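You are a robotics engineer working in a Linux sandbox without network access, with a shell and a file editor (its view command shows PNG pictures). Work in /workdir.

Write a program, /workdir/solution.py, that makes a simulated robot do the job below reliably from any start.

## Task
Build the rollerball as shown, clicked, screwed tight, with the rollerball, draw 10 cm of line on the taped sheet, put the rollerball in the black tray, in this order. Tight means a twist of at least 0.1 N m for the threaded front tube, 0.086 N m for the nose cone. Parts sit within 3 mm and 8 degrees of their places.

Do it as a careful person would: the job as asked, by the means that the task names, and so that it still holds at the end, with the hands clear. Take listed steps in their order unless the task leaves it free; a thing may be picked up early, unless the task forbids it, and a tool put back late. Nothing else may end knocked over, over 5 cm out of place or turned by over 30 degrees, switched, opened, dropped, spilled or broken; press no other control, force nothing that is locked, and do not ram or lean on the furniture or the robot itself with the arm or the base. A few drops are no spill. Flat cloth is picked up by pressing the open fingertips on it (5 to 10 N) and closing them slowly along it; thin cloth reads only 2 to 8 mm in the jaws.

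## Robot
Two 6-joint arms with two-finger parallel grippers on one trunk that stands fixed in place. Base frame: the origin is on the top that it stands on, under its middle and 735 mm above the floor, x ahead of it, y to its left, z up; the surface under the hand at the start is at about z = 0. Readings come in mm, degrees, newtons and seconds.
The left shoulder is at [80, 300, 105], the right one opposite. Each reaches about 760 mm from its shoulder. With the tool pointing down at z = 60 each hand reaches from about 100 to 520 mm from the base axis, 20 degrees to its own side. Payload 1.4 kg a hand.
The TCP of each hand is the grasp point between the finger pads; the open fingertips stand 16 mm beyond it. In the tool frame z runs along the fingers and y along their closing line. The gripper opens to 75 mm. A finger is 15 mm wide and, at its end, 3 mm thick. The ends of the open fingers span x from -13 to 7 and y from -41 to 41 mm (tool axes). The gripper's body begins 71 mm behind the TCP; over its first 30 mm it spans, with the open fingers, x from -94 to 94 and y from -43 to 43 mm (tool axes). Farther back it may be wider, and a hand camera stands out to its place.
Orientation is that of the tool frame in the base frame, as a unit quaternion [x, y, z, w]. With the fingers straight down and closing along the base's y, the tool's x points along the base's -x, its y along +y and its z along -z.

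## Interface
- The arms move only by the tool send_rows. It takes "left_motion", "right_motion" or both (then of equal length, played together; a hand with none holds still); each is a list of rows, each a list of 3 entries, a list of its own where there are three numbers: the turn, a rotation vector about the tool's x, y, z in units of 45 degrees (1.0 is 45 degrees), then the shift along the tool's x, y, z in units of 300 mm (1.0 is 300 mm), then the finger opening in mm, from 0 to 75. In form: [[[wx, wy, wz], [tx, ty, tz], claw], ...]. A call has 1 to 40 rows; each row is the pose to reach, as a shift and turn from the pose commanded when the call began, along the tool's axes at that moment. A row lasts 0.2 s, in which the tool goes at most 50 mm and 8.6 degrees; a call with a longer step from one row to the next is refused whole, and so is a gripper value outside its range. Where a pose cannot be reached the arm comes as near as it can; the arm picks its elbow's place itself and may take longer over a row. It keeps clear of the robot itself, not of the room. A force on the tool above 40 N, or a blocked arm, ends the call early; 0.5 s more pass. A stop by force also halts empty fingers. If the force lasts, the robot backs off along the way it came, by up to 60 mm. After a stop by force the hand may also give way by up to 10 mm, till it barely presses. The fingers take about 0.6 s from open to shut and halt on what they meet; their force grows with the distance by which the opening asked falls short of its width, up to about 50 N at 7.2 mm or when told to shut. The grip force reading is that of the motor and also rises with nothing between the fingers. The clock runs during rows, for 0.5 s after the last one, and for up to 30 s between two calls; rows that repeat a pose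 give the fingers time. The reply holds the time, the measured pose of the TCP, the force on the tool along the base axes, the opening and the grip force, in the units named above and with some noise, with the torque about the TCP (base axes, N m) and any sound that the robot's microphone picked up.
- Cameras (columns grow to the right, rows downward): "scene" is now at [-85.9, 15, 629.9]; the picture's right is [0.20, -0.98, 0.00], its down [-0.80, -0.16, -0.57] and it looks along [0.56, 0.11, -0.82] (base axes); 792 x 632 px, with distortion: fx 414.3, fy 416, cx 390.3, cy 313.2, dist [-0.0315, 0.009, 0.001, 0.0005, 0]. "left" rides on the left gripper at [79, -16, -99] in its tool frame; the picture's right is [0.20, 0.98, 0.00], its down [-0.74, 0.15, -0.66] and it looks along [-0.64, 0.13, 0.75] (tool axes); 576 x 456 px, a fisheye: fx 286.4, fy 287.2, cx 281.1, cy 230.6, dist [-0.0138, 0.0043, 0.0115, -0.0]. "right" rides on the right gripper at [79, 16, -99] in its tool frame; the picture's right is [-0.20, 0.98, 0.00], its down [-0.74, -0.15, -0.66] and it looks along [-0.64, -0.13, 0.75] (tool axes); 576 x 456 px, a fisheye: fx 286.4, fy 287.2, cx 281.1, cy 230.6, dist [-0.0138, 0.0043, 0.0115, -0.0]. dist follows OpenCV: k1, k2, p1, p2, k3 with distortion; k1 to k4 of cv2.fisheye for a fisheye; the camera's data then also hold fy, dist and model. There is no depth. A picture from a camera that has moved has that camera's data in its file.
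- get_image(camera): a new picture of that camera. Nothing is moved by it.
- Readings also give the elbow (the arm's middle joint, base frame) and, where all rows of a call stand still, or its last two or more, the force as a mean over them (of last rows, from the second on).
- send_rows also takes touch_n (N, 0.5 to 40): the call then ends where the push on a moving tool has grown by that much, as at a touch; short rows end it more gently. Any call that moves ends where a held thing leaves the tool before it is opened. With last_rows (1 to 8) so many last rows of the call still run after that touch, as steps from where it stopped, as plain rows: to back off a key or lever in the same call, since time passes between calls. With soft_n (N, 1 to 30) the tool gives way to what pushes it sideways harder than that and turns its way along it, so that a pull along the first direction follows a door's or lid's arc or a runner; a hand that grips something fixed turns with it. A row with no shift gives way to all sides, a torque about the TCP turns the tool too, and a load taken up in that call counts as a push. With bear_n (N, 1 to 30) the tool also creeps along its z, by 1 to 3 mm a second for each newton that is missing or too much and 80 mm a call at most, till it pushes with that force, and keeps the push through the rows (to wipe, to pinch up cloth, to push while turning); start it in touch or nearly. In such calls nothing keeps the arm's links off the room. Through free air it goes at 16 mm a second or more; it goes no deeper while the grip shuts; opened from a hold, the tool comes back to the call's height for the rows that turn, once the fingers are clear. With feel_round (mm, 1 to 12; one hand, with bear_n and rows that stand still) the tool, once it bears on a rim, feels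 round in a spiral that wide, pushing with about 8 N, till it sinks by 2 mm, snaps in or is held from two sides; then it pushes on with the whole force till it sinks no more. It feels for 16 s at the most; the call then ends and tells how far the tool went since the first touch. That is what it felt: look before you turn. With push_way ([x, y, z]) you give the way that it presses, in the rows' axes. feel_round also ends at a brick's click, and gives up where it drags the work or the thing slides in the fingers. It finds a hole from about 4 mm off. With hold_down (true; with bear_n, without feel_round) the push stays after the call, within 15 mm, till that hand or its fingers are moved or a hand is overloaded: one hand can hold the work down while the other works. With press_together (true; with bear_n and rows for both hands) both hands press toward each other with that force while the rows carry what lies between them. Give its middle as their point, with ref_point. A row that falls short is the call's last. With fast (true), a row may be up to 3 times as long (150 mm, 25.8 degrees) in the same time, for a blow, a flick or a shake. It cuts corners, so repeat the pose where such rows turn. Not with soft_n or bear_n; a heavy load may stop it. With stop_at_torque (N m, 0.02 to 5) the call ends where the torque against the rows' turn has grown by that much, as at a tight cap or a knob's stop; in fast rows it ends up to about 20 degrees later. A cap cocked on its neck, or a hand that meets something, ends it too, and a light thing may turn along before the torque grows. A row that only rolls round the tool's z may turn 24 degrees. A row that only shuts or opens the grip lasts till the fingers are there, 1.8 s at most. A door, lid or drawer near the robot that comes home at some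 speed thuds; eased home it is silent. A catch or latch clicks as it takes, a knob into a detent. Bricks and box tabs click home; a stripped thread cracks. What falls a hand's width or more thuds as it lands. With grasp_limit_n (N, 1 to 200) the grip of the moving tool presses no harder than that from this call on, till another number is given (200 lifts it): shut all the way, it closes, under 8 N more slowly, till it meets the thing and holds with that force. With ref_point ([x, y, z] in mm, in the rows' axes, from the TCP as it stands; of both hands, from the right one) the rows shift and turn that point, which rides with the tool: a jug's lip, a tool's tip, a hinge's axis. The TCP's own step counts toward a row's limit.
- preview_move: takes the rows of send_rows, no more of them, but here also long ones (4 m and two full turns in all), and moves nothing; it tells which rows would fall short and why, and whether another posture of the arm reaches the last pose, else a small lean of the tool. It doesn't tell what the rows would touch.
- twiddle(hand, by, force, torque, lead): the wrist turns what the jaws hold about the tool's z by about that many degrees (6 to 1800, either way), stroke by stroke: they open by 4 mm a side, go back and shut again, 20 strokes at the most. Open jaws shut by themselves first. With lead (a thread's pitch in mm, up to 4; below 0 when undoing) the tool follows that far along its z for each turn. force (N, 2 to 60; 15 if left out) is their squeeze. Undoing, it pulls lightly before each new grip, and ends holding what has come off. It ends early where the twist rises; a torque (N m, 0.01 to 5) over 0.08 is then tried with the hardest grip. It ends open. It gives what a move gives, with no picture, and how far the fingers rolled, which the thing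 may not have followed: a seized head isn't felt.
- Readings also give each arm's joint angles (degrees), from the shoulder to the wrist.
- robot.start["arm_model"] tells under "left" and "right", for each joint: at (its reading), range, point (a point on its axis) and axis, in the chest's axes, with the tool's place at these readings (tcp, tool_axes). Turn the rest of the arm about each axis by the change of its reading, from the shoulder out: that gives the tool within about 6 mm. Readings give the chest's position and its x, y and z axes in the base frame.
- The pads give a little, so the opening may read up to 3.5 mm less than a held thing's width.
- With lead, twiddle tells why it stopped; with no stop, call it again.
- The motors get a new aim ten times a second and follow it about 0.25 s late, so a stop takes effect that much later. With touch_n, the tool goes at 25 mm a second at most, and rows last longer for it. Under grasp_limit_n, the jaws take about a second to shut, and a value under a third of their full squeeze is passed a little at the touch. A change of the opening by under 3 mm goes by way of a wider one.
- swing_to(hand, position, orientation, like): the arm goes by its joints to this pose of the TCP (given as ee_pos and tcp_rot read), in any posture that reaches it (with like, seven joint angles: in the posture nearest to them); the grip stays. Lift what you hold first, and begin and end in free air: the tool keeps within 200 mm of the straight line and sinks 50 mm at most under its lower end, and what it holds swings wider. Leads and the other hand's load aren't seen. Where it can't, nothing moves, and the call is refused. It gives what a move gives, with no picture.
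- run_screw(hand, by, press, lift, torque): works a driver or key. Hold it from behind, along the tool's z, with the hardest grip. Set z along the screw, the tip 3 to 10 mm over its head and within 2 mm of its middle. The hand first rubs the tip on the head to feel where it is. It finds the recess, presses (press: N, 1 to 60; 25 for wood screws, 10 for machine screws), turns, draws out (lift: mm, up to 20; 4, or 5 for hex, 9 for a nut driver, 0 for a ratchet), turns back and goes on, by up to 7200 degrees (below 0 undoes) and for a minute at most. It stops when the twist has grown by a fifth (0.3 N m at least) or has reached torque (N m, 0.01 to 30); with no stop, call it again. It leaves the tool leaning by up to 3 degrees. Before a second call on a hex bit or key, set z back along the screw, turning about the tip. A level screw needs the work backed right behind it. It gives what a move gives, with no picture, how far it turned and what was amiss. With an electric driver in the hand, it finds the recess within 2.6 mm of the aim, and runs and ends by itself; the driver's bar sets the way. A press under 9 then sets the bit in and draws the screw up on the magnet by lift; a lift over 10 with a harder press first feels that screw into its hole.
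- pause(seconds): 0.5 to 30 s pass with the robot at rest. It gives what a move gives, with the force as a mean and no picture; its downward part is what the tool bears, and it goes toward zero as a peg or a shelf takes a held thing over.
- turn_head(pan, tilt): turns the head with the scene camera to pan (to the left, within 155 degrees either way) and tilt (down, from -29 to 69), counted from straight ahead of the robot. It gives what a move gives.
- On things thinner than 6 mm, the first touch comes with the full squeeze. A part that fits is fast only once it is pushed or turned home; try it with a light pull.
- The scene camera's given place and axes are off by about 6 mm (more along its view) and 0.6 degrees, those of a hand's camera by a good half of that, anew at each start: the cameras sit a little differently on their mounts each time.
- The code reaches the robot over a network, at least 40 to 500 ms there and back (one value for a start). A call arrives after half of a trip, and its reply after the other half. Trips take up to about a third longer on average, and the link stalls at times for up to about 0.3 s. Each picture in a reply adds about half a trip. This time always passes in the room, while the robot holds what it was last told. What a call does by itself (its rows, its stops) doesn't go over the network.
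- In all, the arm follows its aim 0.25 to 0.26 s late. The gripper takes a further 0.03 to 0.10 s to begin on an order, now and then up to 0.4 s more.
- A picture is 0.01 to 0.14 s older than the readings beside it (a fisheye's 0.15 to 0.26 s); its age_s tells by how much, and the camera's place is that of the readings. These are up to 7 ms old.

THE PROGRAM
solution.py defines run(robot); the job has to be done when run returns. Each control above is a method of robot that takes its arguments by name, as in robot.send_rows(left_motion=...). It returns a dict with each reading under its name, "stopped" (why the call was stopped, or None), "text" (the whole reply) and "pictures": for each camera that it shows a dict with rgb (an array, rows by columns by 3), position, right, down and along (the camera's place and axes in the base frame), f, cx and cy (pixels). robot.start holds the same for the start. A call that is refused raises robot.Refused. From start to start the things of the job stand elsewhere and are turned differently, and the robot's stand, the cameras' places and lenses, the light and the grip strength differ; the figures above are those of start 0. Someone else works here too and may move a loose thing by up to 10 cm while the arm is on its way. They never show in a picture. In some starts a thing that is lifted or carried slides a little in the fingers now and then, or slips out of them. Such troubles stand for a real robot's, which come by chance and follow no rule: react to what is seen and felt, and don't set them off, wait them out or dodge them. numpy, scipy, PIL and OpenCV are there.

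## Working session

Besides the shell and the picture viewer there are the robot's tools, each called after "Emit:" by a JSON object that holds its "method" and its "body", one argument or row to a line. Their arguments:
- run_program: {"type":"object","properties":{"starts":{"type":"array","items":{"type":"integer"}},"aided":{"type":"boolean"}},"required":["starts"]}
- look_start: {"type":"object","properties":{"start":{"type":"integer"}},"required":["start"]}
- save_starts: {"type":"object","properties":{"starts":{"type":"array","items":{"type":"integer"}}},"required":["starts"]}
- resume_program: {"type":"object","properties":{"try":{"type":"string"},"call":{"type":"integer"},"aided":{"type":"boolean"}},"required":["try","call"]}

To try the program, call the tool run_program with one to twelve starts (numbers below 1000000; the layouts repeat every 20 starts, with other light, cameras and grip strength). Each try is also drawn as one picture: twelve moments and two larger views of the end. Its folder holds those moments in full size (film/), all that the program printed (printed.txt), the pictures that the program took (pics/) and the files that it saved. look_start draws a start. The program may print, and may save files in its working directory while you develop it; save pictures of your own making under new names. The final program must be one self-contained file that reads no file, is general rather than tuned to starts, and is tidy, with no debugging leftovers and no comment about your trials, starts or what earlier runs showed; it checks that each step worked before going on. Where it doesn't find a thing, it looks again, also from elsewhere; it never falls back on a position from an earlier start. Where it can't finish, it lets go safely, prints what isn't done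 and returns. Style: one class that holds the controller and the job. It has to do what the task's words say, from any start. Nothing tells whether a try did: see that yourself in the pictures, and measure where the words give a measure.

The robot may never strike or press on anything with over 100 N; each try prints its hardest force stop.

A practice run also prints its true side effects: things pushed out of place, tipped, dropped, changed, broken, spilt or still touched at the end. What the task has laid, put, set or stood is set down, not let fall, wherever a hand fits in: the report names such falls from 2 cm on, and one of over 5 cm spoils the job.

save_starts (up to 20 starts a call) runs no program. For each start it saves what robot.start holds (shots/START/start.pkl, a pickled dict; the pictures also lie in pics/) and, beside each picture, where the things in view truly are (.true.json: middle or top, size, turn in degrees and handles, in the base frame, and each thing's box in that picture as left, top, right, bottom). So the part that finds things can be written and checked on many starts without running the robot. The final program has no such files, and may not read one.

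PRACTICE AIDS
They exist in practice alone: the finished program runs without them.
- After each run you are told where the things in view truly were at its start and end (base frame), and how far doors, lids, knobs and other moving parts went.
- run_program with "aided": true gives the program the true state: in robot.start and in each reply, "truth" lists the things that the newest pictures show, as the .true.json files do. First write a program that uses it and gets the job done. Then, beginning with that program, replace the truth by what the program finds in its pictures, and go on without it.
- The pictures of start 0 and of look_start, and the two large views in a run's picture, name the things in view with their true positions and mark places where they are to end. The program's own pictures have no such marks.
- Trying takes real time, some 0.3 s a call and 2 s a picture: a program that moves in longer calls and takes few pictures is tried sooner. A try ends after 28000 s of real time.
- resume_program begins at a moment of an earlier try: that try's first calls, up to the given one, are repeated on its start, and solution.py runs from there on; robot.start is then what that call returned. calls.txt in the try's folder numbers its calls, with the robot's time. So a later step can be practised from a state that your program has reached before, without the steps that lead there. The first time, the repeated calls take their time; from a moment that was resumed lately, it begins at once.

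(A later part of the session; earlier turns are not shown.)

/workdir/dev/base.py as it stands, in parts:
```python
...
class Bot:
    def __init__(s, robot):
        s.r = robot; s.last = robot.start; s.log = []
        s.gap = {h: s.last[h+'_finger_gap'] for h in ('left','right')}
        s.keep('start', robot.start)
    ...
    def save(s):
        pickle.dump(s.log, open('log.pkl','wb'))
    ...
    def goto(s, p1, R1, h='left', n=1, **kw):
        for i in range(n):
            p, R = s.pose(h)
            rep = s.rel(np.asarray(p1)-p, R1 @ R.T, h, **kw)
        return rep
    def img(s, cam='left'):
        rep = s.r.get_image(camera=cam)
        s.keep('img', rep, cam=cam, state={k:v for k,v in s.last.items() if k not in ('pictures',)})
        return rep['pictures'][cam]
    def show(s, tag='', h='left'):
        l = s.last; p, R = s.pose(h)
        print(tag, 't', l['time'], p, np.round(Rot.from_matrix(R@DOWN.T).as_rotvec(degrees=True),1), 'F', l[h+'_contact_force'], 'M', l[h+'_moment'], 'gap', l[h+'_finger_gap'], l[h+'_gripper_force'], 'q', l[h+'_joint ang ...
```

View /workdir/v/a.png

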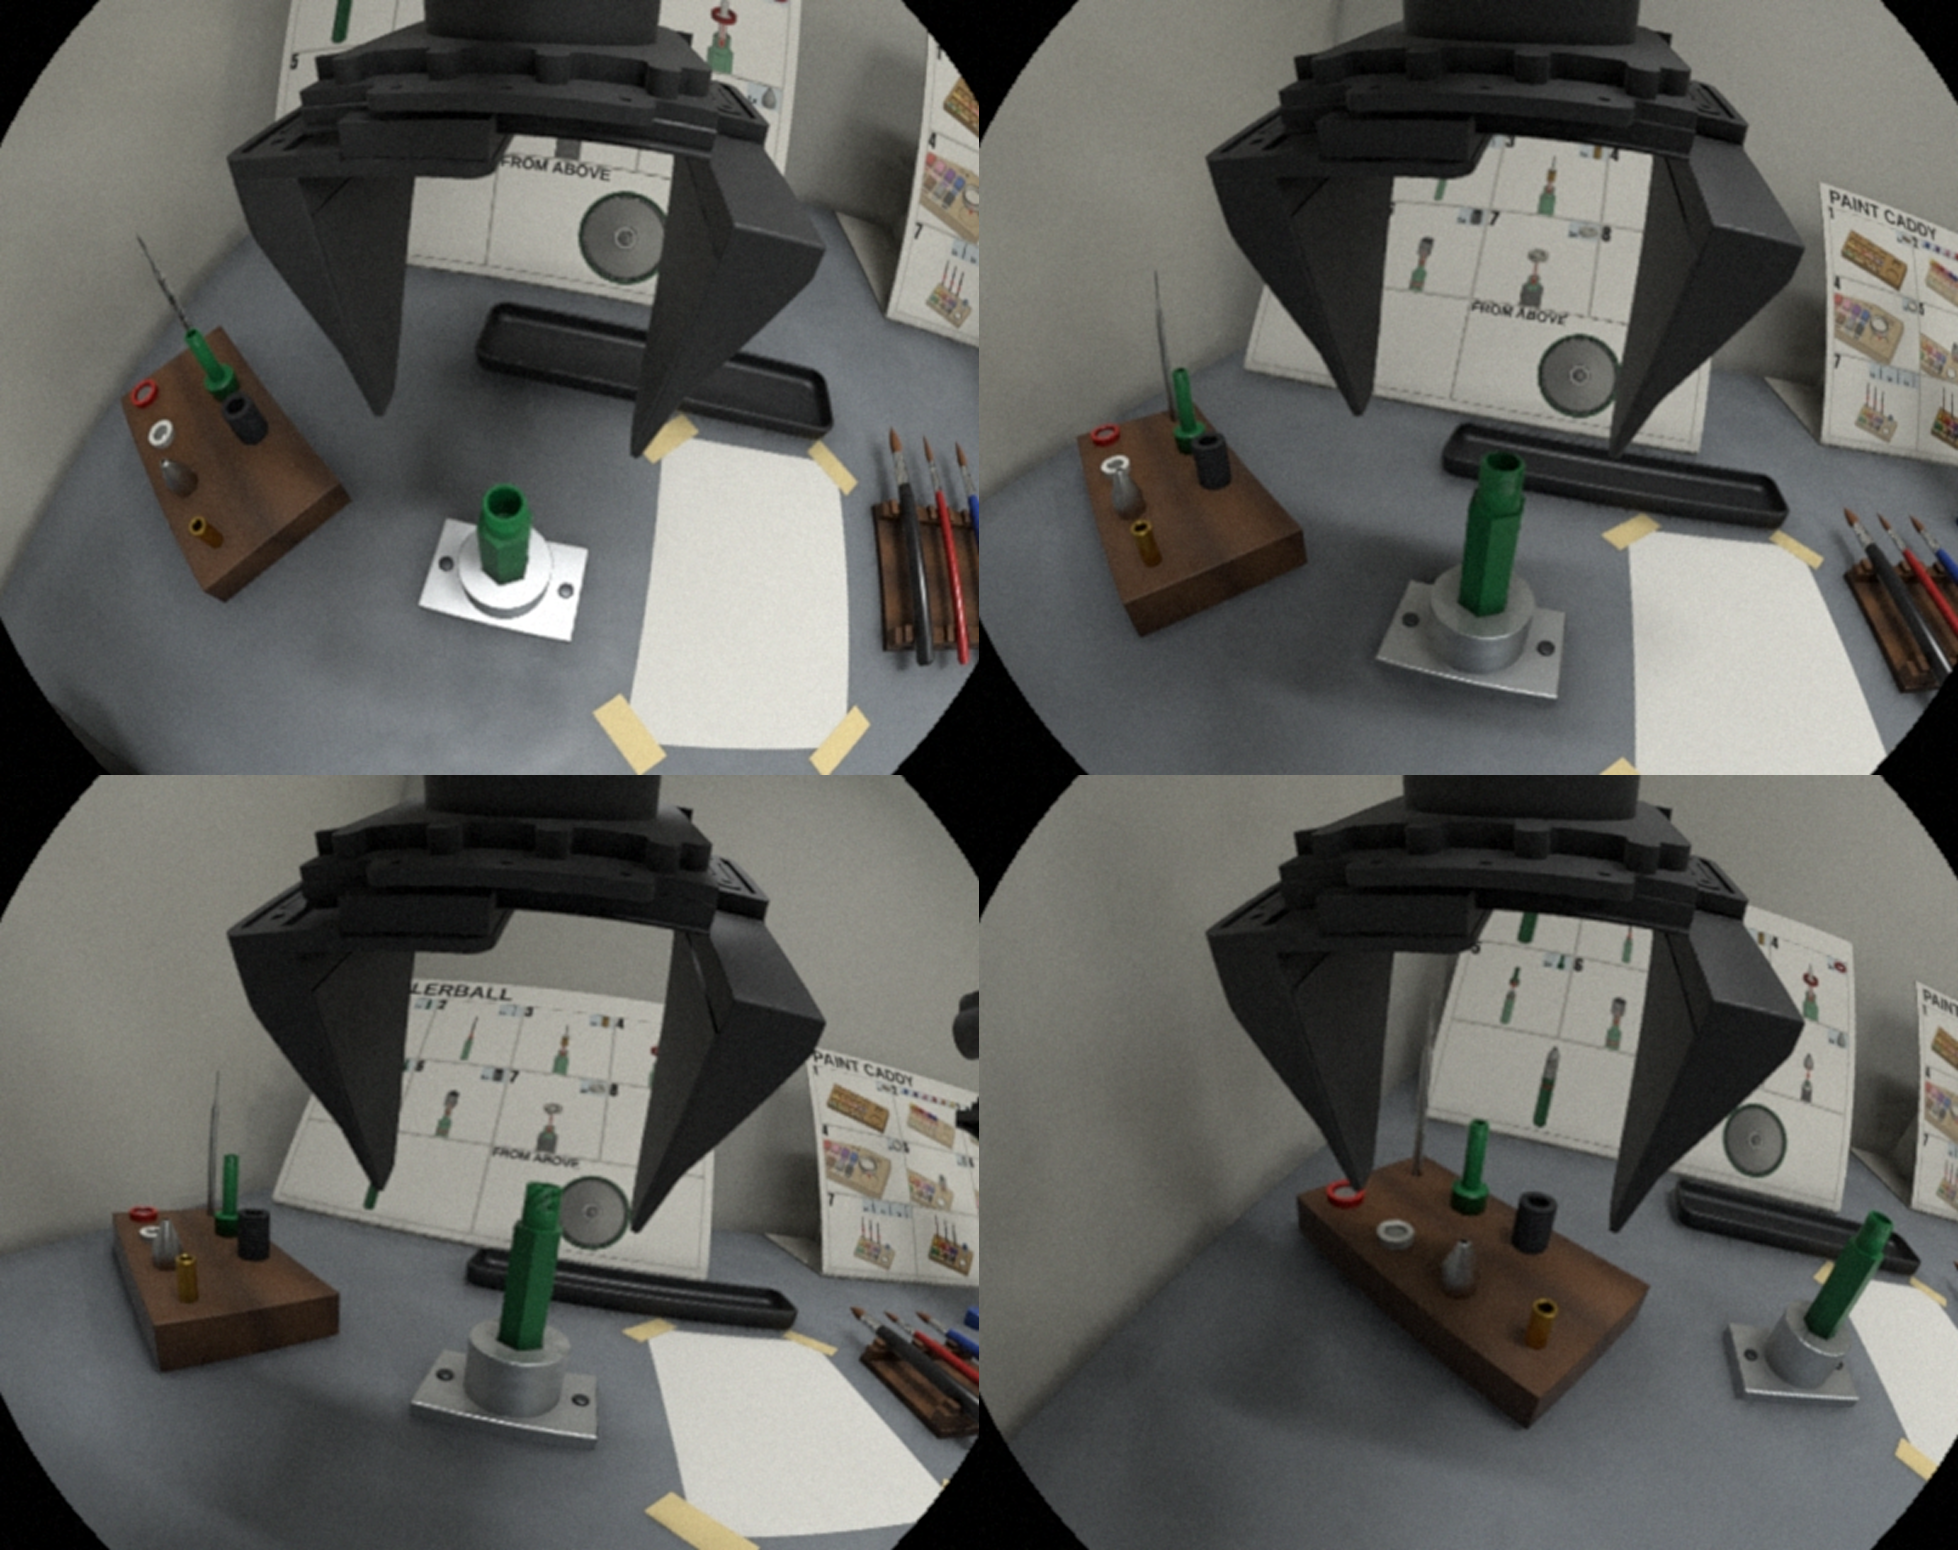

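```bash
cd /workdir; cat > dev/kin.py <<'EOF'
import numpy as np, pickle, cv2
from scipy.spatial.transform import Rotation as Rot
from scipy.optimize import least_squares
np.set_printoptions(precision=2, suppress=True, linewidth=200)
DOWN = np.diag([-1.0, 1.0, -1.0])
def rx(d): return Rot.from_euler('x', d, degrees=True).as_matrix()
def ry(d): return Rot.from_euler('y', d, degrees=True).as_matrix()
def rz(d): return Rot.from_euler('z', d, degrees=True).as_matrix()
def rv(R): return Rot.from_matrix(R).as_rotvec(degrees=True)
def ex(v): return Rot.from_rotvec(v, degrees=True).as_matrix()
J=[0,1,3,4,5,6]
class Arm:
    def __init__(s, start, h='left'):
        m=start['arm_model'][h]; c=np.array(start['chest position'])
        s.q0=np.array(m['at'])[J]; s.lim=np.array(m['range'])[J]
        s.pt=np.array(m['point'])[J]+c; s.ax=np.array(m['axis'])[J]; s.ax/=np.linalg.norm(s.ax,axis=1)[:,None]
        s.p0=np.array(m['tcp'])+c; s.R0=Rot.from_matrix(np.array(m['tool_axes']).T).as_matrix()
    def fk(s,q,jac=False):
        R=np.eye(3); t=np.zeros(3); A=[];P=[]
        for i in range(6):
            A.append(R@s.ax[i]); P.append(R@s.pt[i]+t)
            Ri=cv2.Rodrigues(s.ax[i]*np.radians(q[i]-s.q0[i]))[0]
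            t=t+R@(s.pt[i]-Ri@s.pt[i]); R=R@Ri
        p=R@s.p0+t; R=R@s.R0
        if jac:
            A=np.array(A);P=np.array(P)
            return p,R,np.vstack([np.cross(A,p-P).T,A.T]),A,P
        return p,R
    def ik(s,p,R,q,margin=0,it=30):
        q=np.array(q,float)
        for i in range(it):
            p1,R1,Jm,_,_=s.fk(q,True)
            e=np.r_[p-p1,150*cv2.Rodrigues(R@R1.T)[0].ravel()]
            if np.linalg.norm(e)<1e-3: break
            Jm[3:]*=150
            dq=np.degrees(np.linalg.solve(Jm.T@Jm+4*np.eye(6),Jm.T@e))
            dq*=min(1,25/np.abs(dq).max())
            q=np.clip(q+dq,s.lim[:,0]+margin,s.lim[:,1]-margin)
        return q,np.linalg.norm(e)
def camRT(pic):
    return np.array(pic['position'],float), Rot.from_matrix(np.array([pic['right'],pic['down'],pic['along']]).T).as_matrix()
def projc(pic,X):
    X=np.asarray(X,float); k=pic['dist']
    if pic['model']=='fisheye':
        r=np.hypot(X[...,0],X[...,1]); th=np.arctan2(r,X[...,2]); t2=th*th
        d=th*(1+t2*(k[0]+t2*(k[1]+t2*(k[2]+t2*k[3]))))/np.maximum(r,1e-9)
        x,y=X[...,0]*d,X[...,1]*d
    else:
        a,b=X[...,0]/X[...,2],X[...,1]/X[...,2]; r2=a*a+b*b; g=1+r2*(k[0]+r2*(k[1]+r2*k[4]))
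        x=a*g+2*k[2]*a*b+k[3]*(r2+2*a*a); y=b*g+k[2]*(r2+2*b*b)+2*k[3]*a*b
    return np.stack([pic['f']*x+pic['cx'],pic['fy']*y+pic['cy']],-1)
def proj(pic,X,T=None):
    c,R=T if T is not None else camRT(pic)
    return projc(pic,(np.asarray(X,float)-c)@R)
def rayc(pic,uv):
    uv=np.asarray(uv,float); x=(uv[...,0]-pic['cx'])/pic['f']; y=(uv[...,1]-pic['cy'])/pic['fy']; k=pic['dist']
    d=np.hypot(x,y); th=d.copy()
    for i in range(8):
        t2=th*th; th=d/(1+t2*(k[0]+t2*(k[1]+t2*(k[2]+t2*k[3]))))
    s=np.sin(th)/np.maximum(d,1e-9)
    return np.stack([x*s,y*s,np.cos(th)],-1)
EOF
cat > dev/t1.py <<'EOF'
from kin import *
L=pickle.load(open('../runs/002_start0/log.pkl','rb'))
arm=Arm(L[0]['rep'])
for e in L:
    if e['what']=='img' and e['cam']=='left':
        st=e['state']; pic=e['rep']['pictures']['left']
        q=np.array(st['left_joint angles'])[J]; p,R=arm.fk(q)
        pr=np.array(st['left_ee_pos']); Rr=Rot.from_quat(st['left_tcp_rot']).as_matrix()
        c,Rc=camRT(pic)
        print(p-pr, rv(R@Rr.T), Rr.T@(c-pr), rv(Rr.T@Rc))
print('max z for tool tilt')
for r in (160,200,240,270,300,340,380,420):
    out=[]
    for tilt in (0,3,6,10,15,20,30):
        zm=None;q=[0,10,90,80,90,0]
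        for z in range(20,330,5):
            q,e=arm.ik(np.array([60+r,300,z]),ry(-tilt)@DOWN,q)
            if e<0.1: zm=z
        out.append(zm)
    print(r,out)
EOF
cd dev; python3 t1.py
```

```text
[ 0.22  0.44 -0.34] [ 0.02  0.05 -0.03] [  79.26  -16.02 -100.49] [-34.32 -27.94  74.72]
[0.07 0.08 0.04] [-0.02 -0.04 -0.07] [  79.25  -16.13 -100.54] [-34.28 -28.01  74.74]
[-0.08  0.13 -0.32] [0.08 0.11 0.1 ] [  78.95  -16.26 -100.63] [-34.39 -27.88  74.77]
[ 0.09 -0.06  0.42] [-0.08  0.03 -0.07] [  79.18  -16.82 -100.62] [-34.43 -27.78  74.6 ]
[ 0.3   0.48 -0.79] [ 0.02  0.12 -0.04] [  78.77  -16.01 -100.57] [-34.34 -27.97  74.72]
[-0.01 -0.03 -0.57] [-0.04  0.   -0.13] [  79.44  -15.89 -100.47] [-34.36 -27.96  74.66]
[ 0.19  0.32 -0.54] [-0.01  0.07  0.05] [  79.25  -16.4  -100.43] [-34.37 -27.88  74.7 ]
[ 0.36 -0.2  -0.54] [-0.14  0.09 -0.17] [  78.67  -15.66 -100.44] [-34.09 -28.29  74.72]
[ 0.11  0.42 -0.12] [-0.03  0.05 -0.  ] [  79.9   -15.7  -100.14] [-34.23 -28.    74.68]
[ 0.15  0.18 -0.01] [-0.04  0.05 -0.02] [  79.49  -16.06 -100.53] [-34.3  -27.94  74.74]
[-0.12  0.01 -0.06] [-0.09 -0.05 -0.08] [  79.56  -16.3  -100.29] [-34.51 -28.13  74.63]
[ 0.11  0.14 -0.08] [ 0.03 -0.06 -0.03] [  80.17  -16.18 -100.05] [-34.4  -27.96  74.75]
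[-0.08  0.47 -0.16] [ 0.03 -0.04  0.01] [  80.05  -15.54 -100.27] [-34.46 -28.03  74.72]
max z for tool tilt
160 [170, 180, 185, 200, 215, 230, 270]
200 [175, 185, 195, 210, 230, 245, 290]
240 [175, 190, 200, 215, 235, 255, 300]
270 [175, 185, 200, 215, 235, 260, 305]
300 [165, 180, 195, 210, 235, 255, 305]
340 [150, 165, 180, 200, 225, 250, 300]
380 [125, 145, 160, 185, 210, 235, 290]
420 [90, 110, 130, 155, 185, 215, 270]
```

```bash
cd /workdir; cat > dev/e2.py <<'EOF'
def run(robot):
    b = Bot(robot)
    T = {t['name']: t for t in robot.start['truth']} if isinstance(robot.start['truth'], list) else None
    B = np.array(T['rollerball']['centre'][:2]); S = np.array(T['taped sheet']['centre'][:2]); P = np.array(T['pen parts board']['centre'][:2])
    rng = np.random.default_rng(1)
    def at(xy, z, tilt=0, yaw=0, side=0):
        az = np.degrees(np.arctan2(xy[1]-300, xy[0]-60))
        b.goto([xy[0], xy[1], z], rz(az)@rx(side)@ry(-tilt)@rz(yaw)@DOWN, hold=2)
        b.show(); b.img()
    b.goto([380,298,165], ry(-15)@DOWN)
    for k in range(5):
        at(P+rng.uniform(-30,60,2)*[1,.5], 165+rng.uniform(0,20), rng.uniform(8,25), rng.uniform(-40,40))
    # same pose from different sides
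    for d in ([20,0,0],[-20,0,0],[0,20,0],[0,-20,0],[0,0,15],[0,0,-15]):
        b.goto([B[0]+d[0],B[1]+d[1],150+d[2]], DOWN)
        b.goto([B[0],B[1],150], DOWN, hold=2); b.show(); b.img()
    for d in (rx(8),rx(-8),ry(8),ry(-8),rz(8),rz(-8)):
        b.goto([B[0],B[1],150], d@DOWN)
        b.goto([B[0],B[1],150], DOWN, hold=2); b.show(); b.img()
    for k in range(10):
        at(B+rng.uniform(-30,30,2), rng.uniform(135,170), rng.uniform(0,20), rng.uniform(-50,60), rng.uniform(-8,8))
    at(S,150)
    for k in range(8):
        at(S+rng.uniform(-30,30,2)+[20,0], rng.uniform(50,130), rng.uniform(-5,15), rng.uniform(-40,80), rng.uniform(-8,8))
    b.save()
EOF
cat dev/base.py dev/e2.py > solution.py
```

```text
(no output)
```

Emit:
{"method": "run_program", "body": {
  "starts": [0,17,5],
  "aided": true
}}

```text
start 0: the program ran to its end; ended at 99 s after 85 calls; force stops 0; side effects: none; picture: runs/003_start0/film.png
truly, at the start (base frame, mm): brass balance weight middle [238.0, 306.0, 36.0], turned -120.0 degrees; red band middle [304.0, 419.0, 29.0], turned -120.0 degrees; black grip sleeve middle [305.0, 317.0, 39.0], turned -120.0 degrees; white ring middle [282.0, 381.0, 29.0], turned -120.0 degrees; ink refill middle [349.0, 393.0, 68.0], turned -120.0 degrees; threaded front tube middle [327.0, 355.0, 52.0], turned -120.0 degrees; nose cone middle [260.0, 344.0, 39.0], turned -120.0 degrees; rollerball middle [270.0, 160.0, 54.0], turned -90.0 degrees; taped sheet middle [290.0, 25.0, 0.0], its own corners [[202.0, 87.0, 0.0], [202.0, -37.0, 0.0], [378.0, -37.0, 0.0], [378.0, 87.0, 0.0]], 100% lying open; tray top [421.0, 91.0, 4.0], turned -92.0 degrees; square water flask middle [420.0, -330.0, 31.0], turned -90.0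 degrees; flask cap middle [420.0, -260.0, 8.0], turned -90.0 degrees; pen parts board middle [293.0, 349.0, 18.0], turned -120.0 degrees; mixing dish middle [420.0, -410.0, 9.0], turned -90.0 degrees; paint caddy middle [275.0, -340.0, 14.0], turned -90.0 degrees; leaflet middle [585.0, 228.0, 133.0], turned -91.0 degrees
truly, at the end (base frame, mm): red band middle [304.0, 419.0, 29.0], turned -120.0 degrees; black grip sleeve middle [305.0, 317.0, 39.0], turned -120.0 degrees; ink refill middle [349.0, 393.0, 68.0], turned -120.0 degrees; threaded front tube middle [327.0, 355.0, 52.0], turned -120.0 degrees; rollerball middle [270.0, 160.0, 54.0], turned -90.0 degrees; taped sheet middle [290.0, 25.0, 0.0], its own corners [[202.0, 87.0, 0.0], [202.0, -37.0, 0.0], [378.0, -37.0, 0.0], [378.0, 87.0, 0.0]], 100% lying open; tray top [421.0, 91.0, 4.0], turned -92.0 degrees; square water flask middle [420.0, -330.0, 31.0], turned -90.0 degrees; thick black brush middle [323.0, -80.0, 19.0], turned -90.0 degrees; flask cap middle [420.0, -260.0, 8.0], turned -90.0 degrees; thin red brush middle [323.0, -116.0, 17.0], turned -90.0 degrees; brush rest middle [303.0, -115.0, 9.0], turned -90.0 degrees; black tray middle [421.0, 91.0, 8.0], turned -92.0 degrees; mixing dish middle [420.0, -410.0, 9.0], turned -90.0 degrees; paint caddy middle [275.0, -340.0, 14.0], turned -90.0 degrees; medium blue brush middle [323.0, -152.0, 18.0], turned -90.0 degrees
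.0 0.0 q [28.0, -8.3, 0.0, 108.9, 66.4, 89.7, 37.7] None 
 t 58.9 [257.1 180.4 152.2] [-10.2  -6.2   1.5] F [1.2, -0.6, 0.8] M [0.04, 0.0, -0.03] gap 75.0 0.1 q [21.7, -9.5, 0.0, 107.1, 72.8, 82.9, 23.8] None 
 t 60.8 [289.4 171.2 161.9] [-6.4 -0.1  9. ] F [-1.5, 1.0, -1.9] M [-0.02, -0.01, -0.06] gap 75.0 0.0 q [20.9, 3.6, 0.0, 92.8, 80.8, 84.3, 30.0] None 
 t 63.9 [244.4 181.5 165. ] [ -8.3 -15.3 -29.4] F [1.2, 0.5, 1.4] M [0.01, -0.02, 0.05] gap 75.0 0.1 q [29.6, -16.6, 0.0, 109.1, 70.7, 86.1, 0.5] None 
 t 66.5 [239.9 169.2 160.7] [ -7.2 -16.8 -54. ] F [-0.2, 0.7, 0.6] M [0.02, 0.04, 0.01] gap 75.0 0.0 q [36.2, -16.9, 0.0, 110.2, 69.5, 85.8, -17.6] None 
 t 69.2 [278.  176.8 168. ] [  5.3  -4.9 -26.8] F [-1.1, 0.5, -0.2] M [-0.03, -0.02, -0.02] gap 75.0 0.0 q [32.8, 2.9, 0.0, 91.6, 82.8, 96.6, 5.8] None 
 t 72.4 [265.4 166.7 136.7] [ -5.  -13.   17.3] F [-0.1, -1.2, 1.3] M [0.0, 0.05, 0.01] gap 75.0 0.1 q [28.3, -11.7, 0.0, 111.9, 66.4, 93.9, 45.2] None 
 t 76.5 [293.2 170.  143.2] [  5.  -16.4 -55.9] F [-0.5, 0.4, -0.8] M [0.01, -0.01, 0.02] gap 75.0 0.0 q [36.8, -6.1, 0.0, 106.3, 64.9, 97.1, -20.5] None 
 t 78.8 [289.6  30.1 148.2] [  0.4  -0.9 -50.4] F [-2.5, 3.6, -2.5] M [0.03, -0.06, -0.05] gap 75.0 0.1 q [50.0, 29.2, 0.0, 62.4, 87.7, 90.7, -0.4] None 
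 t 80.9 [282.8  44.4  62.4] [  1.7  -3.3 -50.6] F [1.6, -0.8, 0.4] M [-0.03, 0.01, 0.01] gap 75.0 0.1 q [50.4, 23.5, 0.0, 90.1, 64.2, 92.8, -0.4] None 
 t 83.0 [291.7  18.6  52. ] [ -5.5   2.5 -40.8] F [-2.6, 1.6, -0.3] M [-0.01, -0.02, -0.02] gap 75.0 0.1 q [47.0, 31.4, 0.0, 81.3, 67.0, 84.0, 6.3] None 
 t 85.1 [317.2  17.9 106.2] [  1.1  -9.5 -36.2] F [-0.1, 0.1, -0.9] M [-0.03, 0.0, 0.01] gap 75.0 0.2 q [48.7, 27.3, 0.0, 74.0, 71.2, 95.6, 12.1] None 
 t 87.6 [317.9  43.4  77.5] [  6.4  -8.2 -60.7] F [1.4, -2.1, 1.1] M [0.01, 0.0, 0.01] gap 75.0 0.0 q [50.0, 25.1, 0.0, 84.6, 64.9, 98.3, -11.3] None 
 t 91.4 [294.7  11.5  56.1] [ 2.4 -2.9 -0.2] F [1.1, -1.4, 0.7] M [0.0, 0.02, -0.03] gap 75.0 0.0 q [47.6, 29.7, 0.0, 82.3, 67.8, 93.7, 47.3] None 
 t 94.3 [288.9  17.8  83.4] [ -3.6  -7.7 -35.8] F [1.7, -1.5, -0.1] M [0.06, 0.01, -0.02] gap 75.0 0.1 q [49.7, 22.1, 0.0, 86.7, 62.9, 90.9, 13.8] None 
 t 96.2 [330.4  38.2  79.6] [ -7.5  -1.6 -39.5] F [-3.2, 1.6, -0.9] M [-0.02, -0.03, 0.03] gap 75.0 0.0 q [41.2, 29.6, 0.0, 77.1, 69.1, 83.8, 1.7] None 
 t 98.6 [291.3  11.1  75.6] [  4.8  -5.5 -22.9] F [-1.7, 2.0, -0.5] M [-0.02, -0.02, -0.01] gap 75.0 0.0 q [51.3, 30.1, 0.0, 77.2, 71.6, 97.1, 28.4] None

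start 17: the program crashed; ended at 0 s after 1 calls; force stops 0; side effects: none; picture: runs/003_start17/film.png
truly, at the start (base frame, mm): brass balance weight middle [296.0, 263.0, 36.0], turned -88.0 degrees; red band middle [292.0, 395.0, 29.0], turned -88.0 degrees; black grip sleeve middle [347.0, 309.0, 39.0], turned -88.0 degrees; white ring middle [294.0, 351.0, 29.0], turned -88.0 degrees; ink refill middle [344.0, 397.0, 68.0], turned -88.0 degrees; threaded front tube middle [346.0, 353.0, 52.0], turned -88.0 degrees; nose cone middle [295.0, 307.0, 39.0], turned -88.0 degrees; rollerball middle [270.0, 160.0, 54.0], turned -90.0 degrees; taped sheet middle [290.0, 25.0, 0.0], its own corners [[202.0, 87.0, 0.0], [202.0, -37.0, 0.0], [378.0, -37.0, 0.0], [378.0, 87.0, 0.0]], 100% lying open; tray top [425.0, 72.0, 4.0], turned -83.0 degrees; square water flask middle [420.0, -330.0, 31.0], turned -90.0 degrees; flask cap middle [420.0, -260.0, 8.0], turned -90.0 degrees; pen parts board middle [320.0, 330.0, 18.0], turned -88.0 degrees; mixing dish middle [420.0, -410.0, 9.0], turned -90.0 degrees; paint caddy middle [275.0, -340.0, 14.0], turned -90.0 degrees; medium blue brush middle [323.0, -152.0, 18.0], turned -90.0 degrees
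truly, at the end (base frame, mm): brass balance weight middle [296.0, 263.0, 36.0], turned -88.0 degrees; red band middle [292.0, 395.0, 29.0], turned -88.0 degrees; black grip sleeve middle [347.0, 309.0, 39.0], turned -88.0 degrees; white ring middle [294.0, 351.0, 29.0], turned -88.0 degrees; ink refill middle [344.0, 397.0, 68.0], turned -88.0 degrees; threaded front tube middle [346.0, 353.0, 52.0], turned -88.0 degrees; nose cone middle [295.0, 307.0, 39.0], turned -88.0 degrees; rollerball middle [270.0, 160.0, 54.0], turned -90.0 degrees; taped sheet middle [290.0, 25.0, 0.0], its own corners [[202.0, 87.0, 0.0], [202.0, -37.0, 0.0], [378.0, -37.0, 0.0], [378.0, 87.0, 0.0]], 100% lying open; tray top [425.0, 72.0, 4.0], turned -83.0 degrees; square water flask middle [420.0, -330.0, 31.0], turned -90.0 degrees; flask cap middle [420.0, -260.0, 8.0], turned -90.0 degrees; pen parts board middle [320.0, 330.0, 18.0], turned -88.0 degrees; mixing dish middle [420.0, -410.0, 9.0], turned -90.0 degrees; paint caddy middle [275.0, -340.0, 14.0], turned -90.0 degrees; medium blue brush middle [323.0, -152.0, 18.0], turned -90.0 degrees
Traceback (most recent call last):
  File "solution.py", line 53, in run
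    b.goto([380,298,165], ry(-15)@DOWN)
    ~~~~~~^^^^^^^^^^^^^^^^^^^^^^^^^^^^^
  File "solution.py", line 35, in goto
    rep = s.rel(np.asarray(p1)-p, R1 @ R.T, h, **kw)
  File "solution.py", line 30, in rel
    rep = s.r.send_rows(**{h+'_motion': rows}, **kw)
Refused: 75.1 is not a number from 0 to 75

start 5: the program ran to its end; ended at 94 s after 85 calls; force stops 0; side effects: none; picture: runs/003_start5/film.png
truly, at the start (base frame, mm): brass balance weight middle [243.0, 267.0, 36.0], turned -82.0 degrees; red band middle [225.0, 398.0, 29.0], turned -82.0 degrees; black grip sleeve middle [289.0, 318.0, 39.0], turned -82.0 degrees; white ring middle [231.0, 354.0, 29.0], turned -82.0 degrees; ink refill middle [277.0, 405.0, 68.0], turned -82.0 degrees; threaded front tube middle [283.0, 361.0, 52.0], turned -82.0 degrees; nose cone middle [237.0, 310.0, 39.0], turned -82.0 degrees; rollerball middle [270.0, 160.0, 54.0], turned -90.0 degrees; taped sheet middle [290.0, 25.0, 0.0], its own corners [[202.0, 87.0, 0.0], [202.0, -37.0, 0.0], [378.0, -37.0, 0.0], [378.0, 87.0, 0.0]], 100% lying open; tray top [381.0, 246.0, 4.0], turned 94.0 degrees; square water flask middle [420.0, -330.0, 31.0], turned -90.0 degrees; black tray middle [381.0, 246.0, 8.0], turned 94.0 degrees; flask cap middle [420.0, -260.0, 8.0], turned -90.0 degrees; mixing dish middle [420.0, -410.0, 9.0], turned -90.0 degrees; paint caddy middle [275.0, -340.0, 14.0], turned -90.0 degrees; pen parts board middle [260.0, 336.0, 18.0], turned -82.0 degrees
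truly, at the end (base frame, mm): brass balance weight middle [243.0, 267.0, 36.0], turned -82.0 degrees; red band middle [225.0, 398.0, 29.0], turned -82.0 degrees; black grip sleeve middle [289.0, 318.0, 39.0], turned -82.0 degrees; ink refill middle [277.0, 405.0, 68.0], turned -82.0 degrees; rollerball middle [270.0, 160.0, 54.0], turned -90.0 degrees; taped sheet middle [290.0, 25.0, 0.0], its own corners [[202.0, 87.0, 0.0], [202.0, -37.0, 0.0], [378.0, -37.0, 0.0], [378.0, 87.0, 0.0]], 100% lying open; tray top [381.0, 246.0, 4.0], turned 94.0 degrees; square water flask middle [420.0, -330.0, 31.0], turned -90.0 degrees; thick black brush middle [323.0, -80.0, 19.0], turned -90.0 degrees; flask cap middle [420.0, -260.0, 8.0], turned -90.0 degrees; thin red brush middle [323.0, -116.0, 17.0], turned -90.0 degrees; brush rest middle [303.0, -115.0, 9.0], turned -90.0 degrees; mixing dish middle [420.0, -410.0, 9.0], turned -90.0 degrees; paint caddy middle [275.0, -340.0, 14.0], turned -90.0 degrees; medium blue brush middle [323.0, -152.0, 18.0], turned -90.0 degrees; leaflet middle [644.0, -345.0, 133.0], turned -90.0 degrees
3] gap 75.0 0.1 q [28.1, -8.6, 0.0, 109.2, 66.2, 90.0, 38.3] None 
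 t 55.6 [256.7 181.1 150.9] [-9.6 -5.7  1.7] F [-0.1, -0.7, -1.1] M [-0.01, 0.0, -0.02] gap 75.0 0.0 q [21.9, -9.1, 0.0, 107.0, 73.0, 83.3, 24.1] None 
 t 57.4 [288.6 170.4 163.4] [-6.7 -0.5  8.5] F [-2.4, 1.0, -1.7] M [-0.02, 0.0, -0.04] gap 75.0 0.0 q [21.1, 3.1, 0.0, 93.0, 80.5, 84.2, 29.7] None 
 t 60.2 [244.8 182.1 166. ] [ -8.7 -15.5 -29.7] F [1.6, -0.7, 0.6] M [-0.01, 0.02, -0.01] gap 75.0 0.0 q [29.1, -16.8, 0.0, 109.0, 70.8, 85.5, -0.1] None 
 t 62.6 [241.1 168.9 159.9] [ -7.2 -16.5 -53.8] F [-0.6, 1.4, -1.3] M [0.04, -0.04, 0.04] gap 75.0 0.1 q [36.2, -16.3, 0.0, 110.0, 69.5, 85.8, -17.6] None 
 t 65.2 [278.3 177.4 168.6] [  5.3  -4.9 -26.6] F [-2.1, -0.6, -1.9] M [-0.03, -0.01, 0.02] gap 75.0 0.1 q [32.6, 2.8, 0.0, 91.5, 82.9, 96.5, 5.8] None 
 t 68.3 [264.8 166.3 136.2] [ -5.1 -13.4  17.3] F [1.3, -1.2, 1.3] M [-0.01, 0.02, 0.0] gap 75.0 0.1 q [28.6, -12.1, 0.0, 112.3, 66.1, 94.0, 45.4] None 
 t 72.3 [292.7 169.3 143.5] [  4.9 -16.2 -56.1] F [0.7, -0.2, 0.7] M [0.0, 0.02, 0.03] gap 75.0 0.1 q [36.9, -6.1, 0.0, 106.2, 65.1, 96.9, -20.4] None 
 t 74.2 [294.6  26.4 147.9] [ -0.1  -2.4 -50.4] F [-1.2, 2.1, -1.6] M [-0.12, -0.08, -0.05] gap 75.0 0.1 q [49.8, 29.2, 0.0, 62.1, 86.5, 90.8, -0.6] None 
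 t 76.3 [276.7  51.   64.5] [  2.3  -2.  -50.8] F [1.7, -2.2, 0.4] M [0.02, -0.01, 0.0] gap 75.0 0.0 q [50.4, 22.8, 0.0, 90.9, 65.6, 92.8, -0.4] None 
 t 78.3 [292.9  17.9  50.6] [ -5.7   2.7 -40.3] F [-1.7, 1.3, -0.2] M [0.02, -0.06, -0.03] gap 75.0 0.0 q [46.9, 31.7, 0.0, 81.2, 66.8, 83.8, 6.6] None 
 t 80.4 [317.1  18.6 106.6] [  0.9  -9.7 -35.9] F [0.4, 0.0, -0.8] M [-0.03, 0.03, 0.01] gap 75.0 0.0 q [48.7, 26.8, 0.0, 74.6, 70.8, 95.7, 12.3] None 
 t 82.8 [318.1  43.6  78. ] [  6.7  -8.  -61.3] F [1.8, -2.6, 0.6] M [0.04, 0.03, 0.01] gap 75.0 0.1 q [50.1, 25.4, 0.0, 84.1, 65.4, 98.6, -11.7] None 
 t 86.4 [294.8  11.4  56.1] [ 2.1 -2.9  0. ] F [0.0, -0.4, -0.7] M [0.02, 0.03, 0.02] gap 75.0 0.1 q [47.5, 29.5, 0.0, 82.6, 67.5, 93.6, 47.5] None 
 t 89.2 [288.   17.3  83.2] [ -3.5  -7.8 -35.9] F [2.4, -2.4, 1.0] M [0.02, -0.02, 0.0] gap 75.0 0.2 q [49.9, 22.0, 0.0, 86.9, 62.7, 91.2, 13.9] None 
 t 91.1 [330.5  37.1  80.4] [ -7.6  -1.9 -39.7] F [-2.1, 2.3, -0.9] M [0.03, -0.03, 0.0] gap 75.0 0.0 q [41.2, 29.5, 0.0, 77.2, 68.9, 83.7, 1.8] None 
 t 93.3 [291.4  12.4  75.3] [  4.8  -5.4 -22.6] F [-1.8, 2.7, -1.3] M [0.0, 0.0, 0.0] gap 75.0 0.0 q [51.2, 29.9, 0.0, 77.5, 71.5, 97.1, 28.5] None
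```

```bash
cd /workdir; sed -i "s/s.gap = {h: s.last\[h+'_finger_gap'\]/s.gap = {h: min(75.0, s.last[h+'_finger_gap'])/" dev/base.py; cat > dev/t2.py <<'EOF'
from kin import *
import sys
L=pickle.load(open(f'../runs/{sys.argv[1]}/log.pkl','rb'))
T={t['name']:t for t in L[0]['rep']['truth']}
ims=[]
for e in L:
    if e['what']=='img':
        pic=e['rep']['pictures']['left']; im=pic['rgb'][...,::-1].copy()
        C=np.array(T['taped sheet']['corners'])
        b=T['pen parts board']; D=np.array([[85,47.5,0],[85,-47.5,0],[-85,-47.5,0],[-85,47.5,0]])@rz(b['yaw']).T+[*b['centre'][:2],26]
        B=np.array(T['rollerball']['centre'][:2])
        ring=np.array([[B[0]+7.5*np.cos(a),B[1]+7.5*np.sin(a),99] for a in np.linspace(0,6.28,12)])
        for Q in (C,D,ring):
            X=np.vstack([np.linspace(Q[i],Q[(i+1)%len(Q)],12) for i in range(len(Q))])
            cv2.polylines(im,[np.int32(proj(pic,X)*16)],True,(0,0,255),1,cv2.LINE_AA,4)
        ims.append(im[::-1,::-1])
sel=[ims[i] for i in (0,2,4,5,17,19,21,23,27,28,31,33)]
cv2.imwrite('../v/a.png',np.vstack([np.hstack(sel[i*3:i*3+3]) for i in range(4)]))
EOF
cd dev; python3 t2.py 003_start0
```

```text
(no output)
```

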